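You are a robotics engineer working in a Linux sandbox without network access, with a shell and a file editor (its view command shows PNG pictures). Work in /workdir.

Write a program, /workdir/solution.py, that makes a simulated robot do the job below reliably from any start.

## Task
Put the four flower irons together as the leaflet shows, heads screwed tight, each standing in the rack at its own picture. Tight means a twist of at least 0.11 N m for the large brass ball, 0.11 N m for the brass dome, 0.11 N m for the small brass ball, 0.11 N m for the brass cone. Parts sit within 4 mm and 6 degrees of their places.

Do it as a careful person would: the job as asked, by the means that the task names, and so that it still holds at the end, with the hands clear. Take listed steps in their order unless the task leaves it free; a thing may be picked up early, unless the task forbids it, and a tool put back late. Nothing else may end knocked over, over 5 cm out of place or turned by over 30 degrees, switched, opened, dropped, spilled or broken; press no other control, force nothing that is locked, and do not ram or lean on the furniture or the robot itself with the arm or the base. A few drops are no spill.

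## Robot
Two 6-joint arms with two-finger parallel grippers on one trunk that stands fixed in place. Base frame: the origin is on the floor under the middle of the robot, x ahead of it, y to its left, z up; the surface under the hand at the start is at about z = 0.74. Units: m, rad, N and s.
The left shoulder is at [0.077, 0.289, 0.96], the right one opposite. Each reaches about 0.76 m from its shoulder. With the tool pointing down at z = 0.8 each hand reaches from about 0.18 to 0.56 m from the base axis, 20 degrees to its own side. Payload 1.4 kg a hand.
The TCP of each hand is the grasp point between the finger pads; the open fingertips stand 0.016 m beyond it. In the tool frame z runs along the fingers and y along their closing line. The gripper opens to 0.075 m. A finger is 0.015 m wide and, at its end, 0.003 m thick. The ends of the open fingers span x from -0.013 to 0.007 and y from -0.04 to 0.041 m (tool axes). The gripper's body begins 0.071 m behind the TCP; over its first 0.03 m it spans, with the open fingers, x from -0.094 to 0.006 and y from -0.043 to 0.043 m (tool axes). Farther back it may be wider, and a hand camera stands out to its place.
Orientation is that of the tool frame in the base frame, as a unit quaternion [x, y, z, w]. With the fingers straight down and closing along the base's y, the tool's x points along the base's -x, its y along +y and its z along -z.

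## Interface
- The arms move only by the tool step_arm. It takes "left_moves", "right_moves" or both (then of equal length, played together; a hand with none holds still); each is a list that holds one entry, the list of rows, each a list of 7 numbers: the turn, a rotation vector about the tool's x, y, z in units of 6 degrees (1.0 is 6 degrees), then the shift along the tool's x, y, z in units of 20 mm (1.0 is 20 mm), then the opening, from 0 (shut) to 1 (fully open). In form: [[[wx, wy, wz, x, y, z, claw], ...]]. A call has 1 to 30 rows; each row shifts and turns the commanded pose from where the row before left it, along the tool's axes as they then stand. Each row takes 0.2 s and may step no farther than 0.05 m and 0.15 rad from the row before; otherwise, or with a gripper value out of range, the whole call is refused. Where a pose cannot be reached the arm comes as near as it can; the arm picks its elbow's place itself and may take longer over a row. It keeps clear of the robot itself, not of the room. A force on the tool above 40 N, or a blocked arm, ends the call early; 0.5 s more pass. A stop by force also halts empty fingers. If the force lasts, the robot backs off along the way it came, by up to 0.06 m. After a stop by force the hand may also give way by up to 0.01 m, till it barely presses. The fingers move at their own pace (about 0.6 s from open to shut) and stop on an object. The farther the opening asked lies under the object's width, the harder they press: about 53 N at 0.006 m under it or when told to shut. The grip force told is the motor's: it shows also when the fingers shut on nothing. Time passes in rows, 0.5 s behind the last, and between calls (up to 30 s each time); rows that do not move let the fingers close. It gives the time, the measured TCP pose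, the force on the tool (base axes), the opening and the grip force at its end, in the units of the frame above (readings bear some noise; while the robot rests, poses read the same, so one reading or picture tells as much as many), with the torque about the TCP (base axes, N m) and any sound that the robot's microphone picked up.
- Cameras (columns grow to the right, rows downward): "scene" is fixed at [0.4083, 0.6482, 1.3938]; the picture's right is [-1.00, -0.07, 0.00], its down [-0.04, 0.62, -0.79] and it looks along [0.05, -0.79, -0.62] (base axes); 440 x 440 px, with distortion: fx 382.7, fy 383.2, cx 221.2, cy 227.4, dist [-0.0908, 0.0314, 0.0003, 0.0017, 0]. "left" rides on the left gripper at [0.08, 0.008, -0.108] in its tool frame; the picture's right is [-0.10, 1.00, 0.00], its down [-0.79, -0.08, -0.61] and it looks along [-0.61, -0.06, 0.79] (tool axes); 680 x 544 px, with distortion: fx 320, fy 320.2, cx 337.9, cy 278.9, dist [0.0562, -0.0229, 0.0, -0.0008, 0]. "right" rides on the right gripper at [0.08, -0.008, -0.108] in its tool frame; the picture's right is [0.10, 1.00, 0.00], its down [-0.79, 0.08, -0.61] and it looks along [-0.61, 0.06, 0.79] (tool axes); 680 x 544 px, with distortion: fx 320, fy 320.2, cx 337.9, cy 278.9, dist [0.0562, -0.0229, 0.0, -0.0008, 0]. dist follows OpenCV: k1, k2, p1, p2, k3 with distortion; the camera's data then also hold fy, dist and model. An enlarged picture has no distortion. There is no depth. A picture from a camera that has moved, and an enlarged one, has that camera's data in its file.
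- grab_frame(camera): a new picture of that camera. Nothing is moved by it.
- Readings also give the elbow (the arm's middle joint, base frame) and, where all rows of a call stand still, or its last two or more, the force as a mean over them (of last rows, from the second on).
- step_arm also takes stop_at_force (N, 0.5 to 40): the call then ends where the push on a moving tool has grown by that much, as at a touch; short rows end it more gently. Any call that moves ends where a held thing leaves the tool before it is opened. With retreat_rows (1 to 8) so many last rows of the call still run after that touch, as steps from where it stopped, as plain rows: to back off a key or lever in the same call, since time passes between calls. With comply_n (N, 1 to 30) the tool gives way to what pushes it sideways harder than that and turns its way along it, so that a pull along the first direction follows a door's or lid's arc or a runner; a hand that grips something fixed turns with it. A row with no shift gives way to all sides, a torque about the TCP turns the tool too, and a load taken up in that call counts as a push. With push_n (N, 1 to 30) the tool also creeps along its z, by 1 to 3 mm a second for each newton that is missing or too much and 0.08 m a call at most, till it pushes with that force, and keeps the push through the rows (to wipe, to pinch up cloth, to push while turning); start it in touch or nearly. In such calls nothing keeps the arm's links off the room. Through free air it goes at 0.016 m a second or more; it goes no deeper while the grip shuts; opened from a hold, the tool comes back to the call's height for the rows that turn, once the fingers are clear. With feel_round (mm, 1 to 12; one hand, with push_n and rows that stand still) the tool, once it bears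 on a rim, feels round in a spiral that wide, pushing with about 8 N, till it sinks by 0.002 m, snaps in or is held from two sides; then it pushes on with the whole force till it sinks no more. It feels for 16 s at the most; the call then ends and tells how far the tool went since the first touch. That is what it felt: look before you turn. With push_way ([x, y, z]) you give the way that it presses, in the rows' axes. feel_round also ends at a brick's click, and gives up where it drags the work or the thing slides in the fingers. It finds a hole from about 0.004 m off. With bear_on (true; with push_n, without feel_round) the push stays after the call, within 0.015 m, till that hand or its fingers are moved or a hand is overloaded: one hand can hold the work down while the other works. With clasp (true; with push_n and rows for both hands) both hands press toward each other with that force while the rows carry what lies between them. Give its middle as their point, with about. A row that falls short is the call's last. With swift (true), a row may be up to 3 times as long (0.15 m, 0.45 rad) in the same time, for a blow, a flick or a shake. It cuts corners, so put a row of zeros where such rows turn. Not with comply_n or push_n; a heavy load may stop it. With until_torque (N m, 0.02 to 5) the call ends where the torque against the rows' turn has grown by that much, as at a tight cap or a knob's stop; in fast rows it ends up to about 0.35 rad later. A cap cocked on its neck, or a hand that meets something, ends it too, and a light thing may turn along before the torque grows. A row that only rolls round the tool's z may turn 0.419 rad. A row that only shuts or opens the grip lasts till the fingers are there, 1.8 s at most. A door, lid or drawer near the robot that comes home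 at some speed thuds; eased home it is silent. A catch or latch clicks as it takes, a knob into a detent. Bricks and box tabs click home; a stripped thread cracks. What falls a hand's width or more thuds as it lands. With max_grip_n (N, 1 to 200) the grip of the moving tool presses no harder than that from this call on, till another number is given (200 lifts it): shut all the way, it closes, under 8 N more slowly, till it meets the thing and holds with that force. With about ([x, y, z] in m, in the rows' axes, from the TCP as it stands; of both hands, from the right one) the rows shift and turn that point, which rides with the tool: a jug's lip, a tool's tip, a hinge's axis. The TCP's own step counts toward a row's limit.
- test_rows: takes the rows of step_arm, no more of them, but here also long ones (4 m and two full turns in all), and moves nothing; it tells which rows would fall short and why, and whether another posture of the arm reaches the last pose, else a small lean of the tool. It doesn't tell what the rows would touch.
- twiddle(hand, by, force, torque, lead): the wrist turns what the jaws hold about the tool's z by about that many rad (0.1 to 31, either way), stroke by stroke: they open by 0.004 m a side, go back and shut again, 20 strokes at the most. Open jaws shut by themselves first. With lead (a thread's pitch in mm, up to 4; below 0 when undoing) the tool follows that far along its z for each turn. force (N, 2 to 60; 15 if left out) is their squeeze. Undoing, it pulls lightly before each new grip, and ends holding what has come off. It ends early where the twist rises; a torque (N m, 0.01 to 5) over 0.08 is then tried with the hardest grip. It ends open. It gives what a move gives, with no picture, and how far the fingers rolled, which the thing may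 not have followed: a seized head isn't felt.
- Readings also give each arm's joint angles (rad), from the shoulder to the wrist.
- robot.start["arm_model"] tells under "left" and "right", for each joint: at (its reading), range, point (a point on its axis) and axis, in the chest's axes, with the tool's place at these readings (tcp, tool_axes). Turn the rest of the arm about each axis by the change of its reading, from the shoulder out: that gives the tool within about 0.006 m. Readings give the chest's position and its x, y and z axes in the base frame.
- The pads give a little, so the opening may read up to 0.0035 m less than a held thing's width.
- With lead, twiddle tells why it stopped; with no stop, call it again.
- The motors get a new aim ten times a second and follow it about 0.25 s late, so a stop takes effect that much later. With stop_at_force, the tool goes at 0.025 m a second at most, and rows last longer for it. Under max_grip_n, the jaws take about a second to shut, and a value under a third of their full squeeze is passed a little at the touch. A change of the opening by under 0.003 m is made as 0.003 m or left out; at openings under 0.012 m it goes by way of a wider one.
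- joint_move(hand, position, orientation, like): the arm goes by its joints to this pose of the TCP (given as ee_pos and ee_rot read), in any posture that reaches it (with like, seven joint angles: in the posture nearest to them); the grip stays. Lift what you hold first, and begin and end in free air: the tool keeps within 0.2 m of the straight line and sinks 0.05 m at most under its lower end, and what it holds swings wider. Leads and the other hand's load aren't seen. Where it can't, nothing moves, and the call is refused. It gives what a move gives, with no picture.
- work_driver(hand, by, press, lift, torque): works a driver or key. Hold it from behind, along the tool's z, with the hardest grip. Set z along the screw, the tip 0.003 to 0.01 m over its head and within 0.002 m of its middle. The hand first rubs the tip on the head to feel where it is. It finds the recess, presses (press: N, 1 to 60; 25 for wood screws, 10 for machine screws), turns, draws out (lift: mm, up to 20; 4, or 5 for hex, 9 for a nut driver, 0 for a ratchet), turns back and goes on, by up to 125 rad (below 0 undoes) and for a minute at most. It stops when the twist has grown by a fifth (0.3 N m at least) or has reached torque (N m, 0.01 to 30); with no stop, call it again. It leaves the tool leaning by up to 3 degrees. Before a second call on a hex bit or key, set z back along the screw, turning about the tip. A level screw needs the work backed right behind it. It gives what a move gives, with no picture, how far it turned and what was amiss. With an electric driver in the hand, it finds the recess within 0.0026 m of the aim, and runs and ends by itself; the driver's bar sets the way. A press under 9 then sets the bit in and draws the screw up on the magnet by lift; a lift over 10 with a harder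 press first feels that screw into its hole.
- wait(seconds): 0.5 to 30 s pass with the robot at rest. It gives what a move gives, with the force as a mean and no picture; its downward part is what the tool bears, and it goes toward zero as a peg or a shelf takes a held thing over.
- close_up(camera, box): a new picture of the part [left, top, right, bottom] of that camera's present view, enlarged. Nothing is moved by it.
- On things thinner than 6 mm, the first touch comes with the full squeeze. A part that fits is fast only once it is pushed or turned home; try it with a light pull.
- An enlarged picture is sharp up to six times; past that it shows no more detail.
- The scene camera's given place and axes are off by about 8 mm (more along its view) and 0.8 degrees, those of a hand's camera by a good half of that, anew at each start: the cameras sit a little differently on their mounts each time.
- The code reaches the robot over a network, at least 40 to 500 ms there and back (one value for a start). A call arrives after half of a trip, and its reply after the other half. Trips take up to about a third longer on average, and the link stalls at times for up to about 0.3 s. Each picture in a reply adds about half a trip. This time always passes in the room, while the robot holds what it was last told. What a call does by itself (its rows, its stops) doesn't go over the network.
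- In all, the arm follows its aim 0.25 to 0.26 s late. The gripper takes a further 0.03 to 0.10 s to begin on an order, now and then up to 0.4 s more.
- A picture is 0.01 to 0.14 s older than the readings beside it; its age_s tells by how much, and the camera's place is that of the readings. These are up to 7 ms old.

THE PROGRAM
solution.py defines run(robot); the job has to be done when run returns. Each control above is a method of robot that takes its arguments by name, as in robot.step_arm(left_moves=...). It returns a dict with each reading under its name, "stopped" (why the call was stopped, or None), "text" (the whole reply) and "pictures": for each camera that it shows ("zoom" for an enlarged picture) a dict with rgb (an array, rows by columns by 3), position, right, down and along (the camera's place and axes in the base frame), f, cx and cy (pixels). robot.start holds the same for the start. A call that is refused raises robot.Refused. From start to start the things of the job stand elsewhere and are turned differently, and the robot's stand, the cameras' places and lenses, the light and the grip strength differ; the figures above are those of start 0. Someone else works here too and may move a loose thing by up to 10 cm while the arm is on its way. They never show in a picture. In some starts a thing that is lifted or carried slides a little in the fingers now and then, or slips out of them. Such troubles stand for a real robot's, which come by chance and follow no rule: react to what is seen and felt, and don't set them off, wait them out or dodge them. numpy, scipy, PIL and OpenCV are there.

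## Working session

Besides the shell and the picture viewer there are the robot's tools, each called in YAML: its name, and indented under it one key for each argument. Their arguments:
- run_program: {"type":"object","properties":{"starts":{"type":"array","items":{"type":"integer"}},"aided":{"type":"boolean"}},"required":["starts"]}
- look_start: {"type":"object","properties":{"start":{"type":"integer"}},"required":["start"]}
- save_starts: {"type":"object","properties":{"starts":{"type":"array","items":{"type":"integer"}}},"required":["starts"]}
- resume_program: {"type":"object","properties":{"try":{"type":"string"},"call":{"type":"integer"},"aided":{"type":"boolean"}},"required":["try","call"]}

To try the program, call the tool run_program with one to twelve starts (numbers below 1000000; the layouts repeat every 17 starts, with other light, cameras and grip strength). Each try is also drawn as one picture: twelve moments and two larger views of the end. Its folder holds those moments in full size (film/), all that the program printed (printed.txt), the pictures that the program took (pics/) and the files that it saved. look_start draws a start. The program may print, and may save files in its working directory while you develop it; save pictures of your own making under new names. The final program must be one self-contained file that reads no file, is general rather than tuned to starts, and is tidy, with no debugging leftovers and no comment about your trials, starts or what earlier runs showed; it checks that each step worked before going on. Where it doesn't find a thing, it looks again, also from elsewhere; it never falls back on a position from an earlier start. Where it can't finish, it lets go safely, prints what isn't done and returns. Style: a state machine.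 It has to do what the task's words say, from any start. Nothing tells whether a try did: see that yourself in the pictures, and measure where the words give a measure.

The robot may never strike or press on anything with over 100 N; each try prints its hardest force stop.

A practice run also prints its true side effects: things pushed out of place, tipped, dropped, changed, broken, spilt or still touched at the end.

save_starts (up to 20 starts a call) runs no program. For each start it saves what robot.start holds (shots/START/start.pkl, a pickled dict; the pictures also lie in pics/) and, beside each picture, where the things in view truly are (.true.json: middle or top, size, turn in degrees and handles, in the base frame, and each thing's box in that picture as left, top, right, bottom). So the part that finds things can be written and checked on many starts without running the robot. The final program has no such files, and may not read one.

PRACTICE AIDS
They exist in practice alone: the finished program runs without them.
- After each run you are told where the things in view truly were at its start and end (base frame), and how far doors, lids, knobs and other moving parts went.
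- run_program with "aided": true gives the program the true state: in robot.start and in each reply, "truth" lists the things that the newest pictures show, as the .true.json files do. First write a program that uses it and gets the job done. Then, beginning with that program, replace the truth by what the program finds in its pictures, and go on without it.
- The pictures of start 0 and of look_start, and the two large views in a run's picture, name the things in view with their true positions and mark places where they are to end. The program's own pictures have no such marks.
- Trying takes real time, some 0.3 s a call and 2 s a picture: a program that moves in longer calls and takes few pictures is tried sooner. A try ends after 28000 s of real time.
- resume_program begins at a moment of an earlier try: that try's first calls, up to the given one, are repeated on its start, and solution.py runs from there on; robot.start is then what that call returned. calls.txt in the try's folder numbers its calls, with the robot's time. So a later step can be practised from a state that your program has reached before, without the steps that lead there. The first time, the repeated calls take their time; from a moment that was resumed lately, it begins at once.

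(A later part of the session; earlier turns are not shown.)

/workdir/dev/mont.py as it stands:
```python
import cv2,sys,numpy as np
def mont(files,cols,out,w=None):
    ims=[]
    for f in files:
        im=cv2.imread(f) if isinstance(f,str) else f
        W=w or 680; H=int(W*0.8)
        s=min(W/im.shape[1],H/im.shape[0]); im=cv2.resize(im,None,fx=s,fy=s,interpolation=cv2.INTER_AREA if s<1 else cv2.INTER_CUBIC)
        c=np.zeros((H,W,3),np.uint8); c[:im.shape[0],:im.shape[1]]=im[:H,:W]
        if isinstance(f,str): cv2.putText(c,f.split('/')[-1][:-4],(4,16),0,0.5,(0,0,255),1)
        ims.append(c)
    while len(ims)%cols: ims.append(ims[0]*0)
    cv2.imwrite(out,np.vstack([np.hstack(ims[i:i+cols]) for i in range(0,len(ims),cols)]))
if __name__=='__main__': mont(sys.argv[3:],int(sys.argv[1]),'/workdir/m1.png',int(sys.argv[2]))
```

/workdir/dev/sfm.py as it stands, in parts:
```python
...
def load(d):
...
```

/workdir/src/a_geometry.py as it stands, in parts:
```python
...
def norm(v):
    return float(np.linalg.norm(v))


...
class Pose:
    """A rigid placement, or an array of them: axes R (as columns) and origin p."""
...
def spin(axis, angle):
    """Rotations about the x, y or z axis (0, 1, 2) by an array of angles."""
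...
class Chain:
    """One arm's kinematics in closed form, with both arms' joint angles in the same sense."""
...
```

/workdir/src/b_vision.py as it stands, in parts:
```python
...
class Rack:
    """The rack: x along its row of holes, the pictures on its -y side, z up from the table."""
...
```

```bash
cd /workdir; cat src/b_vision.py
```

```text
# ---------------------------------------------------------------- pictures

BINS = 16
EDGE = 4.2


def log_colours(rgb, blur):
    """Log brightness, red against blue, and green against both."""
    r, g, b = cv2.split(np.log(cv2.GaussianBlur(rgb.astype(np.float32), (0, 0), blur) + 4))
    return cv2.merge([(r + g + b) / 3, r - b, g - (r + b) / 2])


def sample(image, uv):
    """An image's values at an array of pixel places."""
    places = np.float32(uv).reshape(-1, 2)
    padded = np.r_[places, np.zeros((512 - len(places) % 512, 2), np.float32)].reshape(-1, 512, 2)
    values = cv2.remap(image, padded, None, cv2.INTER_LINEAR, borderMode=cv2.BORDER_REPLICATE)
    return values.reshape(-1, *image.shape[2:])[:len(places)].reshape(np.shape(uv)[:-1] + image.shape[2:])


class Picture:
    """An undistorted picture with its camera, colours taken against the table's tint."""

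    def __init__(self, data, tint):
        rgb = np.ascontiguousarray(data["rgb"])
        self.f, self.centre = float(data["f"]), np.array([data["cx"], data["cy"]], float)
        self.hidden = np.zeros(rgb.shape[:2], np.uint8)
        if "dist" in data:
            lens = np.array([[self.f, 0, data["cx"]], [0, data["fy"], data["cy"]], [0, 0, 1]])
            ideal = np.array([[self.f, 0, data["cx"]], [0, self.f, data["cy"]], [0, 0, 1]])
            maps = cv2.initUndistortRectifyMap(lens, np.array(data["dist"], float), None, ideal,
                                               rgb.shape[1::-1], cv2.CV_32FC1)
            rgb = cv2.remap(rgb, *maps, cv2.INTER_LINEAR, borderMode=cv2.BORDER_REPLICATE)
            self.hidden = cv2.dilate(cv2.remap(self.hidden, *maps, cv2.INTER_NEAREST, borderValue=1), np.ones((5, 5)))
        axes = np.array([data["right"], data["down"], data["along"]], float).T
        self.told = Pose(Rotation.from_matrix(axes).as_matrix(), data["position"])
        self.pose = self.told
        self.rgb = rgb
        self.size = np.array(rgb.shape[1::-1])
        self.colours = log_colours(rgb, 0.9) - np.float32([0, *tint])
        balance = np.exp([-tint[0] / 2, -tint[1], tint[0] / 2])[:, None]
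        mix = np.float32(balance * [[1, 1, -0.5], [1, 0, 1], [1, -1, -0.5]])
        signal = cv2.GaussianBlur(rgb.astype(np.float32), (0, 0), 0.9) @ mix
        grain = 2.1 * np.percentile(np.abs(signal[::3, 2::3] - signal[::3, :-2:3]) / 2, 35, axis=(0, 1))
        self.signal = signal / np.maximum(grain, [0.5, 0.2, 0.15]).astype(np.float32)
        self._stuff, self._fields, self._edges = {}, {}, None

    def project(self, points):
        local = self.pose.local(points)
        return local[..., :2] / np.maximum(local[..., 2:], 1e-3) * self.f + self.centre

    def rays(self, uv):
        xy = (np.asarray(uv, float) - self.centre) / self.f
        return unit(np.concatenate([xy, np.ones_like(xy[..., :1])], -1) @ self.pose.R.T)

    def on_level(self, uv, z):
        ray = self.rays(uv)
        return self.pose.p + ray * (z - self.pose.p[2]) / np.minimum(ray[..., 2:], -1e-3)

    def shows(self, points, margin=3):
        """Which points lie in the picture and are not behind the hand."""
        uv = self.project(points)
        inside = np.all((uv > margin) & (uv < self.size - 1 - margin), -1)
        col, row = np.moveaxis(np.clip(uv, 0, self.size - 1).astype(int), -1, 0)
        return inside & (self.pose.local(points)[..., 2] > 0.02) & (self.hidden[row, col] == 0)

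    def stuff(self, name):
        """How well each pixel's colour fits a material, from 0 to 1."""
        if name not in self._stuff:
            _, warm, green = cv2.split(cv2.GaussianBlur(self.colours, (0, 0), 1.2))
            yellow = green - 0.05 * warm

            def above(value, low, high):
                return np.clip((value - low) / (high - low), 0, 1)

            not_leaf = above(-green + 0.3 * warm, -0.12, -0.04)
            self._stuff[name] = {
                "wood": lambda: above(warm, 0.15, 0.32) * above(-yellow, -0.10, -0.06) * above(yellow, -0.12, -0.06),
                "brass": lambda: above(warm, 0.25, 0.45) * above(yellow, 0.04, 0.075) * not_leaf,
                "warm": lambda: above(warm, 0.15, 0.32) * above(yellow, -0.12, -0.06) * not_leaf,
                "grey": lambda: above(-warm, -0.40, -0.22),
                "any": lambda: np.ones_like(warm),
            }[name]().astype(np.float32)
        return self._stuff[name]

    def bounds(self, material, uv, normal):
        """Which of these edge points could bound the material, their normals pointing out of it."""
        inner = sample(self.stuff(material), uv - 3 * normal)
        outer = sample(self.stuff(material), uv + 3 * normal) if material == "brass" else 0
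        return inner - outer > 0.35

    def edges(self):
        """Edge pixels and their normals."""
        if self._edges is None:
            gx, gy = (cv2.Sobel(self.signal, -1, *order, scale=0.125) for order in ((1, 0), (0, 1)))
            xx, yy, xy = ((a * b) @ np.ones(3, np.float32) for a, b in ((gx, gx), (gy, gy), (gx, gy)))
            strength = np.sqrt((xx + yy + np.hypot(xx - yy, 2 * xy)) / 2)
            rows, cols = np.nonzero((strength > EDGE) & (self.hidden == 0))
            turn = np.arctan2(2 * xy[rows, cols], (xx - yy)[rows, cols]) / 2
            uv, normal = np.c_[cols, rows], np.c_[np.cos(turn), np.sin(turn)]
            here = strength[rows, cols]
            ridge = (here >= sample(strength, uv + normal)) & (here >= sample(strength, uv - normal))
            self._edges = uv[ridge], normal[ridge]
        return self._edges

    def field(self, material):
        """For each direction of the outward normal, the distance to a material's nearest edge."""
        if material not in self._fields:
            uv, normal = self.edges()
            uv, normal = np.r_[uv, uv], np.r_[normal, -normal]
            keep = self.bounds(material, uv, normal)
            uv, turn = uv[keep], np.arctan2(normal[keep, 1], normal[keep, 0])
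            layers = []
            for k in range(BINS):
                free = np.ones(self.hidden.shape, np.uint8)
                col, row = uv[np.abs(wrap(turn - 2 * np.pi * k / BINS)) < 20 * DEG].T
                free[row, col] = 0
                layers.append(np.minimum(cv2.distanceTransform(free, cv2.DIST_L2, 3), 250).astype(np.uint8))
            self._fields[material] = np.array(layers)
        return self._fields[material]


# ---------------------------------------------------------------- shapes

class Outline:
    """Edge points of a shape as a camera sees them, each with a normal across its sight line."""

    def __init__(self, points, normals, material, contrast=0, weight=1.0):
        count = len(points)
        self.points, self.normals = np.reshape(points, (count, 3)), np.reshape(normals, (count, 3))
        self.material = np.broadcast_to(material, count)
        self.contrast = np.broadcast_to(contrast, count)
        self.weight = np.broadcast_to(weight, count)

    def parts(self):
        return self.points, self.normals, self.material, self.contrast, self.weight

    def __len__(self):
        return len(self.points)

    def __getitem__(self, pick):
        return Outline(*(part[pick] for part in self.parts()))

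    def __add__(self, other):
        return Outline(*(np.concatenate(pair) for pair in zip(self.parts(), other.parts())))

    def placed(self, pose):
        return Outline(pose.at(self.points), self.normals @ pose.R.T, *self.parts()[2:])


def crease(points, tangents, outward, eye, *looks):
    """The outline of a sharp edge, its normals turned to the outward side."""
    normals = unit(np.cross(points - eye, tangents))
    flip = np.where((normals * outward).sum(-1, keepdims=True) < 0, -1, 1)
    return Outline(points, normals * flip, *looks)


def circle(centre, radius, eye, step, side, *looks):
    turn = np.linspace(0, 2 * np.pi, max(12, int(2 * np.pi * radius / step)), endpoint=False)
    radial = np.c_[np.cos(turn), np.sin(turn), 0 * turn]
    return crease(centre + radius * radial, np.cross(UP, radial), side * radial, eye, *looks)


def segment(a, b, outward, eye, step, *looks):
    a, b = np.asarray(a, float), np.asarray(b, float)
    share = np.linspace(0, 1, max(2, int(norm(b - a) / step)) + 2)[1:-1, None]
    return crease(a + share * (b - a), unit(b - a), np.asarray(outward, float), eye, *looks)


def arc(centre, width, height, start, end):
    """Profile points (radius, height) on an ellipse, by angle from its lowest point."""
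    turn = np.linspace(start, end, 25) * DEG
    return list(zip(width * np.sin(turn), centre - height * np.cos(turn)))


class Turned:
    """A round part, given by its profile (radius, height; mm) and the rims that show as edges."""

    def __init__(self, profile, rims, material, bore=None):
        self.profile = np.array(profile, float) * MM
        self.rims = np.array(rims, float) * MM
        self.material, self.bore = material, bore
        self.length, self.radius = self.profile[:, 1].max(), self.profile[:, 0].max()
        self.middle = UP * self.length / 2
        run = np.r_[0, np.cumsum(np.linalg.norm(np.diff(self.profile, axis=0), axis=1))]
        stations = np.arange(0.1 * MM, run[-1], 0.25 * MM)
        self.r, self.s = (np.interp(stations, run, column) for column in self.profile.T)
        slope = unit(np.diff(self.profile, axis=0))[np.searchsorted(run, stations) - 1]
        self.nr, self.ns = slope[:, 1], -slope[:, 0]

    def radius_at(self, s):
        return np.interp(s, self.profile[:, 1], self.profile[:, 0], left=-1, right=-1)

    def material_at(self, s):
        return np.full(len(s), self.material)

    def covers(self, points, eye, start=0.8 * MM):
        """Which points (in the part's frame) the part hides from the eye."""
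        way = unit(eye - points)
        level = np.maximum((way[:, :2] ** 2).sum(1), 1e-9)
        nearest = -(points[:, :2] * way[:, :2]).sum(1) / level
        half = np.sqrt(np.maximum(nearest ** 2 - ((points[:, :2] ** 2).sum(1) - self.radius ** 2) / level, 0))
        ends = np.sort((np.array([[0], [self.length]]) - points[:, 2]) / (way[:, 2] + 1e-9), axis=0)
        enter = np.maximum(np.maximum(nearest - half, ends[0]), start)
        leave = np.minimum(np.minimum(nearest + half, ends[1]), np.linalg.norm(eye - points, axis=1))
        reach = enter[:, None] + np.linspace(0.01, 0.99, 32) * (leave - enter)[:, None]
        probes = points[:, None] + way[:, None] * reach[..., None]
        depth = self.radius_at(probes[..., 2]) - np.hypot(probes[..., 0], probes[..., 1])
        return (leave > enter) & (depth > 0.1 * MM).any(1)

    def outline(self, eye, step):
        out, bearing = max(np.hypot(eye[0], eye[1]), 1e-6), heading(eye)
        lean = self.nr * self.r - self.ns * (eye[2] - self.s)
        ring = np.linspace(0, np.pi, 40)
        facing = self.nr[:, None] * out * np.cos(ring) - lean[:, None]
        smooth = (self.nr[1:] * self.nr[:-1] + self.ns[1:] * self.ns[:-1]) > 0.95
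        rows, cols = np.nonzero((facing[1:] * facing[:-1] < 0) & smooth[:, None])
        grazed = np.flatnonzero(np.abs(lean) < np.abs(self.nr) * out)
        turn = np.r_[np.arccos(lean[grazed] / (self.nr[grazed] * out)), ring[cols]]
        rows = np.tile(np.r_[grazed, rows], 2)
        turn = bearing + np.r_[turn, -turn]
        radial = np.c_[np.cos(turn), np.sin(turn), 0 * turn]
        points = radial * self.r[rows, None] + UP * self.s[rows, None]
        normals = radial * self.nr[rows, None] + UP * self.ns[rows, None]
        sight = unit(points - eye)
        normals = unit(normals - sight * (normals * sight).sum(1, keepdims=True))
        edge = Outline(points, normals, "")
        for radius, height in self.rims:
            edge += circle(UP * height, radius, eye, step / 2, 1, "")
        sight = unit(self.middle - eye)
        across = unit(np.cross(sight, UP + 1e-3 * EX))
        cells = np.floor((edge.points - eye) @ np.c_[across, np.cross(sight, across)] / step)
        edge = edge[np.unique(np.c_[cells, np.round(edge.normals)] @ [1e6, 1e2, 9, 3, 1], return_index=True)[1]]
        edge = edge[~self.covers(edge.points, eye)]
        if self.bore and (eye[2] - self.bore[1] * MM) * (self.bore[1] * MM - self.middle[2]) > 0:
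            edge += circle(UP * self.bore[1] * MM, self.bore[0] * MM, eye, step, -1, "")
        inner = self.covers(edge.points + 0.7 * MM * edge.normals, eye, -1)
        material = self.material_at(edge.points[:, 2])
        return Outline(edge.points, edge.normals, np.where(inner & (material == "brass"), "warm", material), 0,
                       np.where(inner & (material != "grey"), 0.3, 1.0))


class Rack:
    """The rack: x along its row of holes, the pictures on its -y side, z up from the table."""

    HALF, TOP = np.array([0.1448, 0.02985]), 0.048
    PLATE_HALF, PLATE_FOOT, PLATE_TOP = np.array([0.1495, 0.0446]), 0.0021, 0.0074
    HOLES_X, HOLE_RADIUS = (-0.105, -0.035, 0.035, 0.105), 0.01174
    middle, radius = UP * 0.03, 0.15

    def covers(self, points, eye, start=1.5 * MM):
        way = unit(eye - points)
        way[np.abs(way) < 1e-9] = 1e-9
        low = (np.r_[-self.HALF, self.PLATE_TOP] + 0.3 * MM - points) / way
        high = (np.r_[self.HALF, self.TOP] - 0.3 * MM - points) / way
        enter, leave = np.minimum(low, high).max(1), np.maximum(low, high).min(1)
        return (leave > enter) & (leave > start)

    def outline(self, eye, step):
        edge = Outline(np.zeros((0, 3)), np.zeros((0, 3)), "wood")
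        for x in self.HOLES_X:
            edge += circle(np.array([x, 0, self.TOP]), self.HOLE_RADIUS, eye, step * 0.6, -1, "wood", -1)
        for out in (EX, EY, -EX, -EY):
            side = np.cross(UP, out)
            for half, top, foot, looks in ((self.HALF, self.TOP, self.PLATE_TOP, ("wood", 0)),
                                           (self.PLATE_HALF, self.PLATE_TOP, self.PLATE_FOOT, ("grey", 1))):
                a, b = (out - side) * np.r_[half, 0], (out + side) * np.r_[half, 0]
                if (eye - a) @ out < 0:
                    edge += segment(a + UP * top, b + UP * top, out, eye, step, *looks)
                elif out @ EX or top < self.TOP:
                    edge += segment(a + UP * foot, b + UP * foot, out - UP, eye, step, *looks)
                if top == self.TOP and ((eye - b) @ out < 0) != ((eye - b) @ side < 0):
                    edge += segment(b + UP * foot, b + UP * top, out + side, eye, step, *looks)
        return edge[~self.covers(edge.points, eye)]


class Fingers:
    """Both fingers at an opening, in the tool's frame, as the hand's own camera sees them."""

    EDGE = MM * np.array([(7, 21.7, -48), (7, 16.6, -35), (7, 8.3, -15), (7, 5.2, 0), (7, 3, 14.5), (7, 0.5, 16),
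                          (-4.3, 0, 16), (-28.6, 1.6, -5), (-47.4, 3.2, -25), (-60, 3.9, -29.5)])
    middle, radius = np.zeros(3), 0.06

    def __init__(self, width):
        self.edges = [(self.EDGE + EY * width / 2) * [1, side, 1] for side in (1, -1)]

    def outline(self, eye, step):
        edge = Outline(np.zeros((0, 3)), np.zeros((0, 3)), "grey")
        for side, points in zip((1, -1), self.edges):
                edge += segment(a, b, side * np.cross(a - eye, b - a), eye, step, "grey", 1)
        return edge

    def shadow(self, picture, tool):
        """The pixels of a picture that the fingers and their rail hide."""
        rail = MM * np.array([(7, -70, -53), (7, 70, -53), (7, 70, -110), (7, -70, -110)])
        mask = np.zeros(picture.hidden.shape, np.uint8)
        for corners in [rail] + [np.r_[edge, edge[:1] * [1, 1, 1.3] - 0.05 * EX, edge[:1] * [1, 1.1, 1.2]]
                                 for edge in self.edges]:
            polygon = [np.rint(picture.project(tool.at(corners))).astype(np.int32)]
            cv2.fillPoly(mask, polygon, 1)
            cv2.polylines(mask, polygon, True, 1, int(4 + 0.006 * picture.f))
        return mask


# ---------------------------------------------------------------- fitting shapes to pictures

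def spread(shift, turn, axes=np.eye(3)):
    """A pose's covariance from its standard errors along and about the given axes."""
    both = np.kron(np.eye(2), axes)
    return both @ np.diag(np.r_[np.broadcast_to(shift, 3), np.broadcast_to(turn, 3)] ** 2) @ both.T


class Sight:
    """A shape's outline in one picture, and how it moves there when the shape's pose changes."""

    def __init__(self, picture, shape, pose, pivot, in_front, spacing=5):
        eye = picture.pose.p
        step = max(spacing * norm(pose.at(shape.middle) - eye) / picture.f, shape.radius / 60)
        edge = shape.outline(pose.local(eye), step).placed(pose)
        self.whole = max(edge.weight.sum(), 1)
        edge = edge[picture.shows(edge.points)]
        for other, place in in_front:
            for rim in (-1.0 * MM, 1.0 * MM):
                edge = edge[~other.covers(place.local(edge.points + rim * edge.normals), place.local(eye))]
        self.picture, self.edge = picture, edge
        local = picture.pose.local(edge.points)
        self.uv = picture.project(edge.points)
        self.normal = unit((edge.normals @ picture.pose.R)[:, :2])
        lens = np.zeros((len(edge), 2, 3))
        lens[:, 0, 0] = lens[:, 1, 1] = 1
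        lens[:, :, 2] = -local[:, :2] / local[:, 2:]
        lens = (lens * picture.f / local[:, 2, None, None]) @ picture.pose.R.T
        self.flow = np.concatenate([lens, np.cross((edge.points - pivot)[:, None], lens)], 2)
        self.slope = np.einsum("na,nak->nk", self.normal, self.flow)

    def match(self, twists, blur):
        """How well the outline meets the picture's edges after each twist."""
        uv = self.uv + np.einsum("nak,mk->mna", self.flow, twists, optimize=True)
        col, row = np.moveaxis(np.clip(uv + 0.5, 0, self.picture.size - 1).astype(int), -1, 0)
        layer = np.rint(np.arctan2(self.normal[:, 1], self.normal[:, 0]) * BINS / 2 / np.pi).astype(int) % BINS
        worth = np.exp(-0.5 * (np.arange(256) / blur) ** 2)
        total = np.zeros(len(twists))
        for material in set(self.edge.material):
            pick = self.edge.material == material
            gaps = self.picture.field(material)[layer[pick], row[:, pick], col[:, pick]]
            total += worth[gaps] @ self.edge.weight[pick]
        return total

    def offsets(self, reach):
        """How far along its normal each point's edge lies (pixels), and whether one was found."""
        picture, count = self.picture, len(self.uv)
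        span = np.arange(-reach - 1.5, reach + 1.6, 0.5)
        line = self.uv[:, None] + span[:, None] * self.normal[:, None]
        tangent = self.normal[:, None, ::-1] * [1, -1]
        signal = sum(sample(picture.signal, line + k * tangent) for k in (-1.5, 0, 1.5)) / 3
        change = (signal[:, 4:] - signal[:, :-4]) / 2
        strength = np.linalg.norm(change, axis=2)
        left, here, right = strength[:, :-2], strength[:, 1:-1], strength[:, 2:]
        place = span[3:-3] + 0.25 * (left - right) / np.minimum(left - 2 * here + right, -1e-9)
        good = (here >= left) & (here > right) & (here > 0.7 * EDGE)
        good &= self.edge.contrast[:, None] * change[:, 1:-1, 0] >= 0
        for material in set(self.edge.material):
            pick = self.edge.material == material
            good[pick] &= picture.bounds(material, line[pick, 3:-3], self.normal[pick, None])
        merit = good * np.sqrt(here) * np.exp(-0.5 * (span[3:-3] / (0.6 * reach)) ** 2)
        best = merit.argmax(1)
        return np.clip(place[np.arange(count), best], -reach, reach), good.any(1)


class Fit:
    """Where a shape was found, how surely, and how much of its outline bears that out."""

    def __init__(self, pose, information, support, seen):
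        self.pose, self.information, self.support, self.seen = pose, information, support, seen


def search(sights, covariance, tries=1500):
    """The twist, within the given uncertainty, that best lays the outlines on the edges."""
    random = np.random.default_rng(0)
    values, vectors = np.linalg.eigh(covariance)
    root = vectors * np.sqrt(np.maximum(values, 0))
    flow = np.concatenate([sight.flow for sight in sights]) @ root
    gains, modes = np.linalg.eigh(np.einsum("nak,nal->kl", flow, flow) / len(flow))
    root, gains = root @ modes, np.sqrt(np.maximum(gains, 1e-12))
    total = sum(sight.edge.weight.sum() for sight in sights)
    blur = np.clip(gains.max() / 4, 1.5, 8)
    guesses = np.r_[np.zeros((1, 6)), 1.3 * random.normal(size=(tries, 6))]
    while True:
        merit = sum(sight.match(guesses @ root.T, blur) for sight in sights) / total
        merit -= 0.004 * (guesses ** 2).sum(1)
        best = guesses[np.argsort(-merit)[:24]]
        if blur <= 1.0:
            return root @ best[0]
        jitter = np.minimum(0.8 * blur / gains, 0.6) * random.normal(size=(600, 6))
        guesses = np.r_[best, np.tile(best, (25, 1)) + jitter * random.uniform(0.2, 1, (600, 1))]
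        blur *= 0.75


def fit(shape, guess, covariance, pictures, in_front=(), tries=1500):
    """Fit a shape to pictures, starting from a guess whose covariance is about the shape's middle."""
    centre = Pose(p=shape.middle)
    prior = pose = guess @ centre
    stiffness = np.linalg.inv(covariance + 1e-12 * np.eye(6))

    def look(spacing):
        sights = [Sight(picture, shape, pose @ centre.inv(), pose.p, in_front, spacing) for picture in pictures]
        return [sight for sight in sights if len(sight.edge) >= 8]

    if tries and look(8):
        pose = pose.nudged(search(look(8), covariance, tries))
    result = Fit(guess, np.zeros((6, 6)), 0.0, 0.0)
    for reach in (6, 5, 4, 3, 3):
        sights = look(4)
        if not sights:
            break
        gap, found = (np.concatenate(part) for part in zip(*(sight.offsets(reach) for sight in sights)))
        slope = np.concatenate([sight.slope for sight in sights])
        weight = np.concatenate([sight.edge.weight for sight in sights])
        twist = np.zeros(6)
        for _ in range(4):
            miss = gap - slope @ twist
            trust = found * weight / (1 + (miss / (0.3 * reach)) ** 2) * min(1, 40 / len(gap))
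            information = (slope.T * trust) @ slope / 0.6 ** 2
            pull = (slope.T * trust) @ gap / 0.6 ** 2 - stiffness @ pose.minus(prior)
            twist = np.linalg.solve(information + stiffness, pull)
        pose = pose.nudged(twist)
        support = weight @ (found & (np.abs(gap - slope @ twist) < 1.5)) / weight.sum()
        result = Fit(pose @ centre.inv(), information, support, weight.sum() / sum(s.whole for s in sights))
    return result
```

```bash
cd /workdir; cat src/d_calibration.py dev/exp.py dev/src.py
```

```text
# ---------------------------------------------------------------- calibration

class Errors:
    """How an arm truly lies against its readings."""

    JOINTS, SAG, PLAY, FLANGE, BASE = slice(0, 6), slice(6, 10), 10, slice(11, 17), slice(17, 22)
    PRIOR = np.r_[np.full(6, 1.6 * DEG), DEG * np.array([0.07, 0.1, 0.5, 0.5]), 0.05 * DEG,
                  np.full(3, 1.8 * MM), np.full(3, 1.0 * DEG), np.full(3, 6 * MM), np.full(2, 0.5 * DEG)]
    USUAL = np.r_[np.zeros(6), DEG * np.array([0.08, 0, 0.4, 0.1]), 0.08 * DEG, np.zeros(11)]
    READING = 0.8e-3

    def __init__(self, chain):
        self.chain = chain
        self.values = self.USUAL.copy()

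    def offsets(self, q, swing=0.0):
        """True joint angles less their readings; swing is the way that the first joint last went."""
        sag = np.r_[0, self.values[self.SAG], 0] * self.chain.loads(q)
        return self.values[self.JOINTS] + sag - np.eye(6)[0] * self.values[self.PLAY] * swing

    def flange(self):
        return Pose().nudged(self.values[self.FLANGE])

    def stand(self):
        shift, tilt = np.split(self.values[self.BASE], [3])
        return Pose().turned(rot(np.r_[tilt, 0]), self.chain.base).shifted(shift)

    def pose(self, q, swing=0.0):
        """The tool's true pose at these readings."""
        return self.stand() @ self.chain.pose(q + self.offsets(q, swing)) @ self.flange()

    def solve(self, pose):
        """The readings at which the tool has these true poses, and the room left to the limits."""
        q, _ = self.chain.solve(self.stand().inv() @ pose @ self.flange().inv())
        readings = q - self.offsets(q)
        return readings, np.minimum(_, self.chain.solve(self.chain.pose(readings))[1])

    def slopes(self, q, swing, about):
        """How a point that rides on the tool shifts and turns with each value."""
        joints, tool = self.chain.twists(q + self.offsets(q, swing), about), self.pose(q, swing)

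        def rigid(axes, origin):
            return np.block([[axes, np.cross(axes.T, about - origin).T], [np.zeros((3, 3)), axes]])

        return np.c_[joints, (joints * self.chain.loads(q))[:, 1:5], -swing * joints[:, 0],
                     rigid(tool.R, tool.p), rigid(np.eye(3), self.chain.base)[:, :5]]

    def jitter(self, q, about):
        """The covariance of such a point's pose that comes from the readings' coarseness."""
        joints = self.chain.twists(q, about)
        return joints @ joints.T * self.READING ** 2


class Calibration:
    """Finds both arms' errors and the rack's place from all the hand cameras' views of the rack."""

    SIZE = len(Errors.PRIOR)

    def __init__(self, errors):
        self.errors = errors
        self.racks, self.views = [], []
        self.covariance = np.diag(np.tile(Errors.PRIOR, 2) ** 2)

    def rack(self, index=-1):
        x, y, z, yaw = self.racks[index]
        return Pose(spin(2, yaw), [x, y, z])

    def new_rack(self, pose):
        """Begin with the rack at another place; earlier views keep the place that they saw."""
        self.racks.append(np.r_[pose.p[:2], TABLE_Z, heading(pose.R[:, 0])])

    def add(self, picture, found):
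        middle = found.pose @ Pose(p=Rack.middle)
        doubt = np.linalg.inv(found.information + np.eye(6)) + spread(0.3 * MM, 0.06 * DEG)
        doubt += self.errors[picture.hand].jitter(picture.joints, middle.p)
        self.views.append((picture.hand, picture.joints, picture.swing, picture.tool.inv() @ middle,
                           len(self.racks) - 1, np.linalg.inv(doubt)))
        self.solve()

    def slopes(self, hand, q, swing, about):
        slope = np.zeros((6, 2 * self.SIZE + 4 * len(self.racks)))
        first = HANDS.index(hand) * self.SIZE
        slope[:, first:first + self.SIZE] = self.errors[hand].slopes(q, swing, about)
        return slope

    def solve(self):
        size = 2 * self.SIZE
        for _ in range(3):
            weights = np.r_[np.tile(Errors.PRIOR, 2), np.tile([0.3, 0.3, 0.5 * MM, 1], len(self.racks))] ** -2.0
            drift = np.concatenate([self.errors[hand].values - Errors.USUAL for hand in HANDS]
                                   + [[0, 0, rack[2] - TABLE_Z, 0] for rack in self.racks])
            normal, pull = np.diag(weights), -weights * drift
            for hand, q, swing, in_hand, index, information in self.views:
                seen = self.errors[hand].pose(q, swing) @ in_hand
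                miss = seen.minus(self.rack(index) @ Pose(p=Rack.middle))
                slope = self.slopes(hand, q, swing, seen.p)
                slope[[0, 1, 2, 5], size + 4 * index + np.arange(4)] = -1
                if len(self.views) > 8:
                    information = information / (1 + miss @ information @ miss / 40)
                normal += slope.T @ information @ slope
                pull -= slope.T @ information @ miss
            self.covariance = np.linalg.inv(normal)
            step = self.covariance @ pull
            for hand, part in zip(HANDS, np.split(step[:size], 2)):
                self.errors[hand].values = self.errors[hand].values + part
            self.racks = list(self.racks + step[size:].reshape(-1, 4))

    def doubt(self, picture, about):
        """The covariance, against the rack, of a pose at this point as the picture shows it."""
        slope = self.slopes(picture.hand, picture.joints, picture.swing, about)
        slope[[0, 1, 2, 5], np.arange(-4, 0)] = -1
        slope[:3, -1] = -np.cross(UP, about - self.rack().p)
        jitter = self.errors[picture.hand].jitter(picture.joints, about)
        return slope @ self.covariance @ slope.T + jitter + spread(0.5 * MM, 0.15 * DEG)
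from src import *
import time,json,os
LOG=None
def say(*a):
    global LOG
    if LOG is None: LOG=open('log.txt','w')
    print(*a,file=LOG,flush=True)
class DevLink(Link):
    n=0; truth=None
    def call(s,name,**k):
        s.n+=1; r=super().call(name,**k)
        if r.get('truth'): s.truth=r['truth']
        if name not in('grab_frame','close_up'):
            extra=[l for l in r['text'].split('\n') if not l.startswith(('left_','right_','chest','time_s','left joints','right joints','truth'))]
            h=k.get('hand') or ('left' if 'left_moves' in k else 'right')
            if s.loud or extra: say('  #',s.n,name,h,'t',r['time_s'],r[h+'_ee_pos'],'F',r[h+'_force'],'T',r[h+'_torque'],'w',r[h+'_grip_width'],r[h+'_gripper_force'],extra)
        return r
    loud=False
def mm(x): return (np.asarray(x)*1e3).round(1)
def tw(x): return (np.asarray(x)*[1e3,1e3,1e3,57.3,57.3,57.3]).round(1)
def axes(az,p,r=0): return hand_axes(az*DEG,p*DEG,r*DEG)
class Exp:
    def __init__(s,robot,state=None):
        if state:
            st=pickle.load(open(state,'rb')); s.__dict__.update(st); s.link.robot=robot; s.link.readings.update(robot.start); return
        s.link=DevLink(robot); s.link.truth=robot.start.get('truth'); s.arms={h:Arm(s.link,h) for h in HANDS}
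        for h in HANDS: say(h,'fingers',s.arms[h].find_fingers(robot.start['pictures'][h]),tw(s.arms[h].mount.minus(Pose())))
        s.cal=Calibration({h:s.arms[h].errors for h in HANDS}); s.T0=list(s.link.truth)
    def save(s,name='state.pkl'):
        r=s.link.robot; s.link.robot=None; pics=s.link.readings.pop('pictures',None)
        pickle.dump(dict(s.__dict__),open(name,'wb')); s.link.robot=r; say('saved',name,'at call',s.link.n)
    def things(s,name,T=None): return [t for t in (T or s.link.truth) if t['name']==name]
    def show(s,*names):
        for t in s.link.truth:
            if any(n in t['name'] for n in names): say('    T',t['name'],t['centre'],t['yaw'],t['tilt'],{k:v for k,v in t.items() if k not in('name','centre','size','yaw','tilt','foot_top_z','box')})
    def go(s,h,pose,via=()):
        a=s.arms[h]; q,room=a.errors.solve(stack([*via,pose]))
        if room.min()<0: say('UNREACHABLE',h,pose.p,room); return False
        a.sweep(q); return True
    def park(s,h):
        sg=1 if h=='left' else -1; s.go(h,Pose(axes(10*sg,0),[0.27,0.36*sg,0.99]))
    def calibrate(s,n=9):
        t=s.things('iron rack',s.T0)[0]; P=Pose(spin(2,t['yaw']*DEG),t['centre'][:2]+[0.74]); s.cal.new_rack(P); s.cal.solve(); rng=np.random.default_rng(1); s.park('left')
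        for h in ('right','left'):
            a=s.arms[h]; k=0
            while k<n:
                X=P.at([rng.uniform(-.08,.08),0,0.04]); az=heading(X-a.chain.base)/DEG+rng.uniform(-45,45)
                R=axes(az,rng.uniform(-25,55),rng.uniform(-80,80)*(rng.random()<0.6))
                p=X-R@(np.array([0.08,0,-0.108])+np.array([-0.42,0,0.91])*rng.uniform(0.25,0.38)); T=Pose(R,p)
                if p[2]<0.87 or T.at([.08,0,-.108])[2]<0.87 or p[0]>0.58 or T.at([-0.09,0,-0.08])[0]>0.62 or T.at([.08,0,-.108])[0]<0.2: continue
                if a.errors.solve(T)[1]<0.08: continue
                s.go(h,T); pic=a.look(); k+=1
                cov=s.cal.doubt(pic,s.cal.rack().at(Rack.middle)) if len(s.cal.views) else spread(20*MM,3*DEG)
                if k<3: cov=spread(20*MM,3*DEG)
                F=fit(Rack(),s.cal.rack(),cov,[pic],tries=4000 if k<4 else 1500)
                say(h,k,'sup %.2f seen %.2f'%(F.support,F.seen),tw(F.pose.minus(s.cal.rack())),'sd',tw(np.sqrt(np.diag(cov))))
                if F.support>0.7: s.cal.add(pic,F)
            s.park(h)
        say('rack',s.cal.racks,'truth',t['centre'],t['yaw'])
        for h in HANDS: say(h,(s.arms[h].errors.values/Errors.PRIOR).round(1))
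def keep(pic,name,**k):
    pickle.dump(dict(rgb=pic.rgb,f=pic.f,centre=pic.centre,pose=pic.pose,tool=pic.tool,hidden=np.packbits(pic.hidden),tint=None,hand=pic.hand,**k),open(name+'.pk','wb'))
def unkeep(name,fmax=1e9):
    d=pickle.load(open(name,'rb')); R=d['pose'].R; hid=np.unpackbits(d['hidden'])[:d['rgb'][...,0].size].reshape(d['rgb'].shape[:2])
    if d['f']>fmax:
        k=0.5; d['rgb']=cv2.resize(d['rgb'],None,fx=k,fy=k,interpolation=cv2.INTER_AREA); d['f']*=k; d['centre']=(d['centre']+0.5)*k-0.5; hid=cv2.resize(hid,d['rgb'].shape[1::-1])
    pic=Picture(dict(rgb=d['rgb'],f=d['f'],cx=d['centre'][0],cy=d['centre'][1],right=R[:,0],down=R[:,1],along=R[:,2],position=d['pose'].p),d['tnt'])
    pic.hidden=hid; pic.tool=d['tool']; pic.d=d; return pic
SH={'iron handle':HANDLE,'heat guard':GUARD,'large brass ball':LARGE_BALL,'brass dome':DOME,'small brass ball':SMALL_BALL,'brass cone':CONE}
def gauge(e):
    t=e.things('iron rack',e.T0)[0]; return e.cal.rack()@Pose(spin(2,t['yaw']*DEG),t['centre'][:2]+[0.74]).inv()
NOV=[0]
def seefit(a,shape,guess,cov,pic=None,front=(),tag='',pts=None):
    pic=pic or a.zoom(guess.at([[0,0,0],[0,0,shape.length]]) if pts is None else pts,0.03)
    F=fit(shape,guess,cov,[pic],front); NOV[0]+=1
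    cv2.imwrite('ov_%02d_%s.png'%(NOV[0],tag),overlay(pic,[(shape,F.pose)],in_front=front))
    say('  fit',NOV[0],tag,'sup %.2f seen %.2f'%(F.support,F.seen),tw(F.pose.minus(guess)),'sd',tw(np.sqrt(np.diag(np.linalg.inv(F.information+np.linalg.inv(cov))))))
    return F,pic
def grasp(part,s,depth,R): return Pose(R,part.at([0,0,s])-R@[0,0,depth])
def put_handle(e,t,hole,tilt=-28):
    a=e.arms['left']; G=gauge(e); hd=t['yaw']+90; ax=G.R@spin(2,hd*DEG)@EX
    P=along(G.at(t['centre'])-ax*0.0695,ax); T=grasp(P,0.086,0.009,axes(heading(ax)/DEG,tilt)); a.grip(0.042)
    e.go('left',T.shifted(UP*0.03-0.01*ax),via=[Pose(axes(hd,0),T.p+[-.02,0,.12])])
    F,_=seefit(a,HANDLE,P,spread([3*MM,3*MM,1*MM],[0.3*DEG,0.3*DEG,2*DEG]),tag='lying'); P=F.pose
    T=grasp(P,0.086,0.0105,axes(heading(P.axis)/DEG,tilt)); a.glide(T); say('at grasp',tw(a.pose.minus(T))); say('settled',mm(a.settle(T)))
    a.grip(0,40); held=a.pose.inv()@P; say('width',a.width,a.reading('gripper_force'))
    a.glide(a.pose.shifted(UP*0.03-0.01*ax))
    H=e.cal.rack().at([Rack.HOLES_X[hole],0,Rack.TOP]); az=heading(H-a.chain.base)
    def tool_for(held,foot):
        R=axes(az/DEG,90+tilt); R=turning(R@held.axis,UP)@R; return Pose(R,foot-R@held.p)
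    e.go('left',tool_for(held,H+UP*0.02),via=[Pose(axes(hd,10),T.p+[-.02,0,.13]),tool_for(held,H+UP*0.07-0.04*EX)])
    pic=a.look(); F,_=seefit(a,HANDLE,a.pose@held,spread(1.5*MM,1.5*DEG),pic=pic,tag='held'); held=a.pose.inv()@F.pose; say('held',mm(held.p),held.axis)
    a.glide(tool_for(held,H+UP*0.005),pace=0.004)
    for i in range(4):
        pic=a.look(); F,_=seefit(a,HANDLE,a.pose@held,spread(0.5*MM,0.5*DEG),pic=pic,tag='held')
        R,_=seefit(a,Rack(),e.cal.rack(),e.cal.doubt(pic,e.cal.rack().at(Rack.middle)),pic=pic,tag='rack',front=[(HANDLE,F.pose)])
        miss=np.r_[R.pose.at([Rack.HOLES_X[hole],0,Rack.TOP+0.004])-F.pose.p,rotvec(turning(F.pose.axis,UP))]; say('miss',tw(miss))
        if norm(miss[:2])<0.0008: break
        a.nudge(miss,F.pose.p)
    e.link.loud=True; T=a.pose
    for dz in (10,20,30,38,44,50):
        st=a.glide(T.shifted(-UP*dz*MM),pace=0.004); say(dz,st,tw(a.pose.minus(T)),'foot',mm((a.pose@held).p-H))
    a.grip(0.045); a.glide(a.pose.shifted(-0.04*a.pose.axis)); pic=a.look(); e.show('handle','rack'); e.link.loud=False
    return H
import glob,sys,json,pickle
def text(upto='z'): return ''.join(open(f).read() for f in sorted(glob.glob('/workdir/src/*.py')) if f.split('/')[-1][0]<=upto)
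for f in sorted(glob.glob('/workdir/src/*.py')): exec(compile(open(f).read(),f,'exec'),globals())
np.set_printoptions(precision=4,suppress=True,linewidth=200)
def loadpic(f,tint=(0.17,0.03)):
    d=json.load(open(f[:-3]+'json')); d['rgb']=cv2.imread(f)[...,::-1]; return Picture(d,tint)
def tint_of(f):
    c=log_colours(cv2.imread(f)[...,::-1],1)[440:520,200:480].reshape(-1,3); return np.median(c,0)[1:]+[0.13,0.035]
def overlay(pic,items,crop=None,scale=1,in_front=()):
    im=cv2.resize(np.ascontiguousarray(pic.rgb[...,::-1]),None,fx=scale,fy=scale,interpolation=cv2.INTER_CUBIC); U=[]
    for shape,pose in items:
        s=Sight(pic,shape,pose,pose.p,in_front,4)
        if len(s.uv)==0: continue
        g,ok=s.offsets(3); U.append(s.uv)
        for u,o,gg in zip(s.uv,ok,g): cv2.circle(im,tuple(int(x) for x in ((u+0.5)*scale-0.5)*16),12,(0,255,0) if o and abs(gg)<1.5 else (0,0,255),-1,cv2.LINE_AA,4)
    if crop and U:
        U=np.vstack(U)*scale; a=np.maximum(U.min(0)-crop,0).astype(int); b=(U.max(0)+crop).astype(int); im=im[a[1]:b[1],a[0]:b[0]]
    return im
from mont import mont
```

```bash
cd /workdir; cat show_truth.py; ls shots/0 shots/0/pics; cat > dev/t_reach2.py <<'E'
from src import *
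for s in range(17):
    T={}
    for f in glob.glob(f'/workdir/shots/{s}/pics/*.true.json'):
        d=json.load(open(f)); 
        for t in (d if isinstance(d,list) else d.get('things',d.get('truth'))): T[(t['name'],tuple(t['centre']))]=t
    st=pickle.load(open(f'/workdir/shots/{s}/start.pkl','rb'))
    ch={h:Chain(st['arm_model'][h],np.array(st['chest position'])) for h in HANDS}
    r=[t for t in T.values() if t['name']=='iron rack']
    if not r: print(s,'no rack'); continue
    r=r[0]; P=Pose(spin(2,r['yaw']*DEG),r['centre'][:2]+[0.74])
    out=[]
    for x in Rack.HOLES_X:
        H=P.at([x,0,0]); out.append('(%.2f %5.2f L%.2f R%.2f)'%(H[0],H[1],*[norm((H-ch[h].base)[:2]) for h in HANDS]))
    print(s,r['yaw'],*out)
E
cd dev; python3 t_reach2.py
```

```text
import json,glob,sys
for s in range(17):
    th={}
    for c in ['scene','left','right']:
        for t in json.load(open(f'shots/{s}/pics/000_{c}.true.json'))['things']:
            th[(t['name'],tuple(t['centre']))]=t
    print('---',s)
    for k in sorted(th):
        t=th[k]
        print('  ',t['name'],t['centre'],t['size'],t['yaw'],t['tilt'],t['foot_top_z'], {k:v for k,v in t.items() if k not in('name','centre','size','yaw','tilt','foot_top_z','box')})
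shots/0:
pics
start.pkl

shots/0/pics:
000_left.json
000_left.png
000_left.true.json
000_right.json
000_right.png
000_right.true.json
000_scene.json
000_scene.png
000_scene.true.json
0 -89.0 (0.60  0.09 L0.57 R0.66) (0.60  0.02 L0.60 R0.63) (0.60 -0.05 L0.64 R0.59) (0.60 -0.12 L0.68 R0.57)
1 -48.0 (0.44  0.23 L0.38 R0.65) (0.48  0.18 L0.44 R0.64) (0.53  0.12 L0.50 R0.63) (0.58  0.07 L0.57 R0.64)
2 -99.0 (0.62  0.04 L0.61 R0.65) (0.61 -0.03 L0.64 R0.61) (0.59 -0.10 L0.67 R0.57) (0.58 -0.16 L0.70 R0.54)
3 -86.0 (0.56  0.09 L0.54 R0.63) (0.56  0.02 L0.57 R0.59) (0.57 -0.05 L0.62 R0.56) (0.57 -0.12 L0.66 R0.54)
4 -89.0 (0.56  0.12 L0.53 R0.65) (0.56  0.05 L0.56 R0.61) (0.56 -0.02 L0.59 R0.58) (0.56 -0.09 L0.63 R0.55)
5 -96.0 (0.56  0.12 L0.53 R0.65) (0.55  0.05 L0.55 R0.60) (0.54 -0.02 L0.58 R0.56) (0.54 -0.09 L0.61 R0.52)
6 91.0 (0.50 -0.04 L0.56 R0.51) (0.50  0.03 L0.52 R0.55) (0.50  0.10 L0.48 R0.60) (0.50  0.17 L0.46 R0.64)
7 75.0 (0.47  0.07 L0.47 R0.55) (0.49  0.13 L0.46 R0.61) (0.51  0.20 L0.46 R0.67) (0.52  0.27 L0.46 R0.73)
8 -87.0 (0.61  0.09 L0.59 R0.67) (0.61  0.02 L0.62 R0.63) (0.61 -0.05 L0.66 R0.61) (0.62 -0.12 L0.70 R0.58)
9 -83.0 (0.53  0.05 L0.53 R0.58) (0.54 -0.02 L0.58 R0.55) (0.54 -0.09 L0.62 R0.53) (0.55 -0.16 L0.68 R0.51)
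10 -96.0 (0.56  0.05 L0.56 R0.61) (0.55 -0.02 L0.59 R0.57) (0.55 -0.09 L0.63 R0.53) (0.54 -0.16 L0.67 R0.50)
11 -88.0 (0.56  0.14 L0.53 R0.66) (0.56  0.07 L0.55 R0.62) (0.57 -0.00 L0.59 R0.59) (0.57 -0.07 L0.63 R0.56)
12 -90.0 (0.58 -0.05 L0.63 R0.58) (0.58 -0.12 L0.67 R0.55) (0.58 -0.19 L0.71 R0.53) (0.58 -0.26 L0.76 R0.52)
13 -87.0 (0.59  0.04 L0.59 R0.64) (0.60 -0.03 L0.63 R0.60) (0.60 -0.10 L0.67 R0.58) (0.61 -0.17 L0.72 R0.56)
14 92.0 (0.56 -0.17 L0.68 R0.51) (0.55 -0.10 L0.64 R0.53) (0.55 -0.03 L0.59 R0.56) (0.55  0.04 L0.55 R0.59)
15 92.0 (0.60 -0.21 L0.75 R0.55) (0.60 -0.14 L0.70 R0.56) (0.60 -0.07 L0.65 R0.58) (0.60 -0.00 L0.62 R0.61)
16 -93.0 (0.57  0.11 L0.54 R0.65) (0.56  0.04 L0.57 R0.61) (0.56 -0.03 L0.60 R0.57) (0.56 -0.10 L0.64 R0.53)
```

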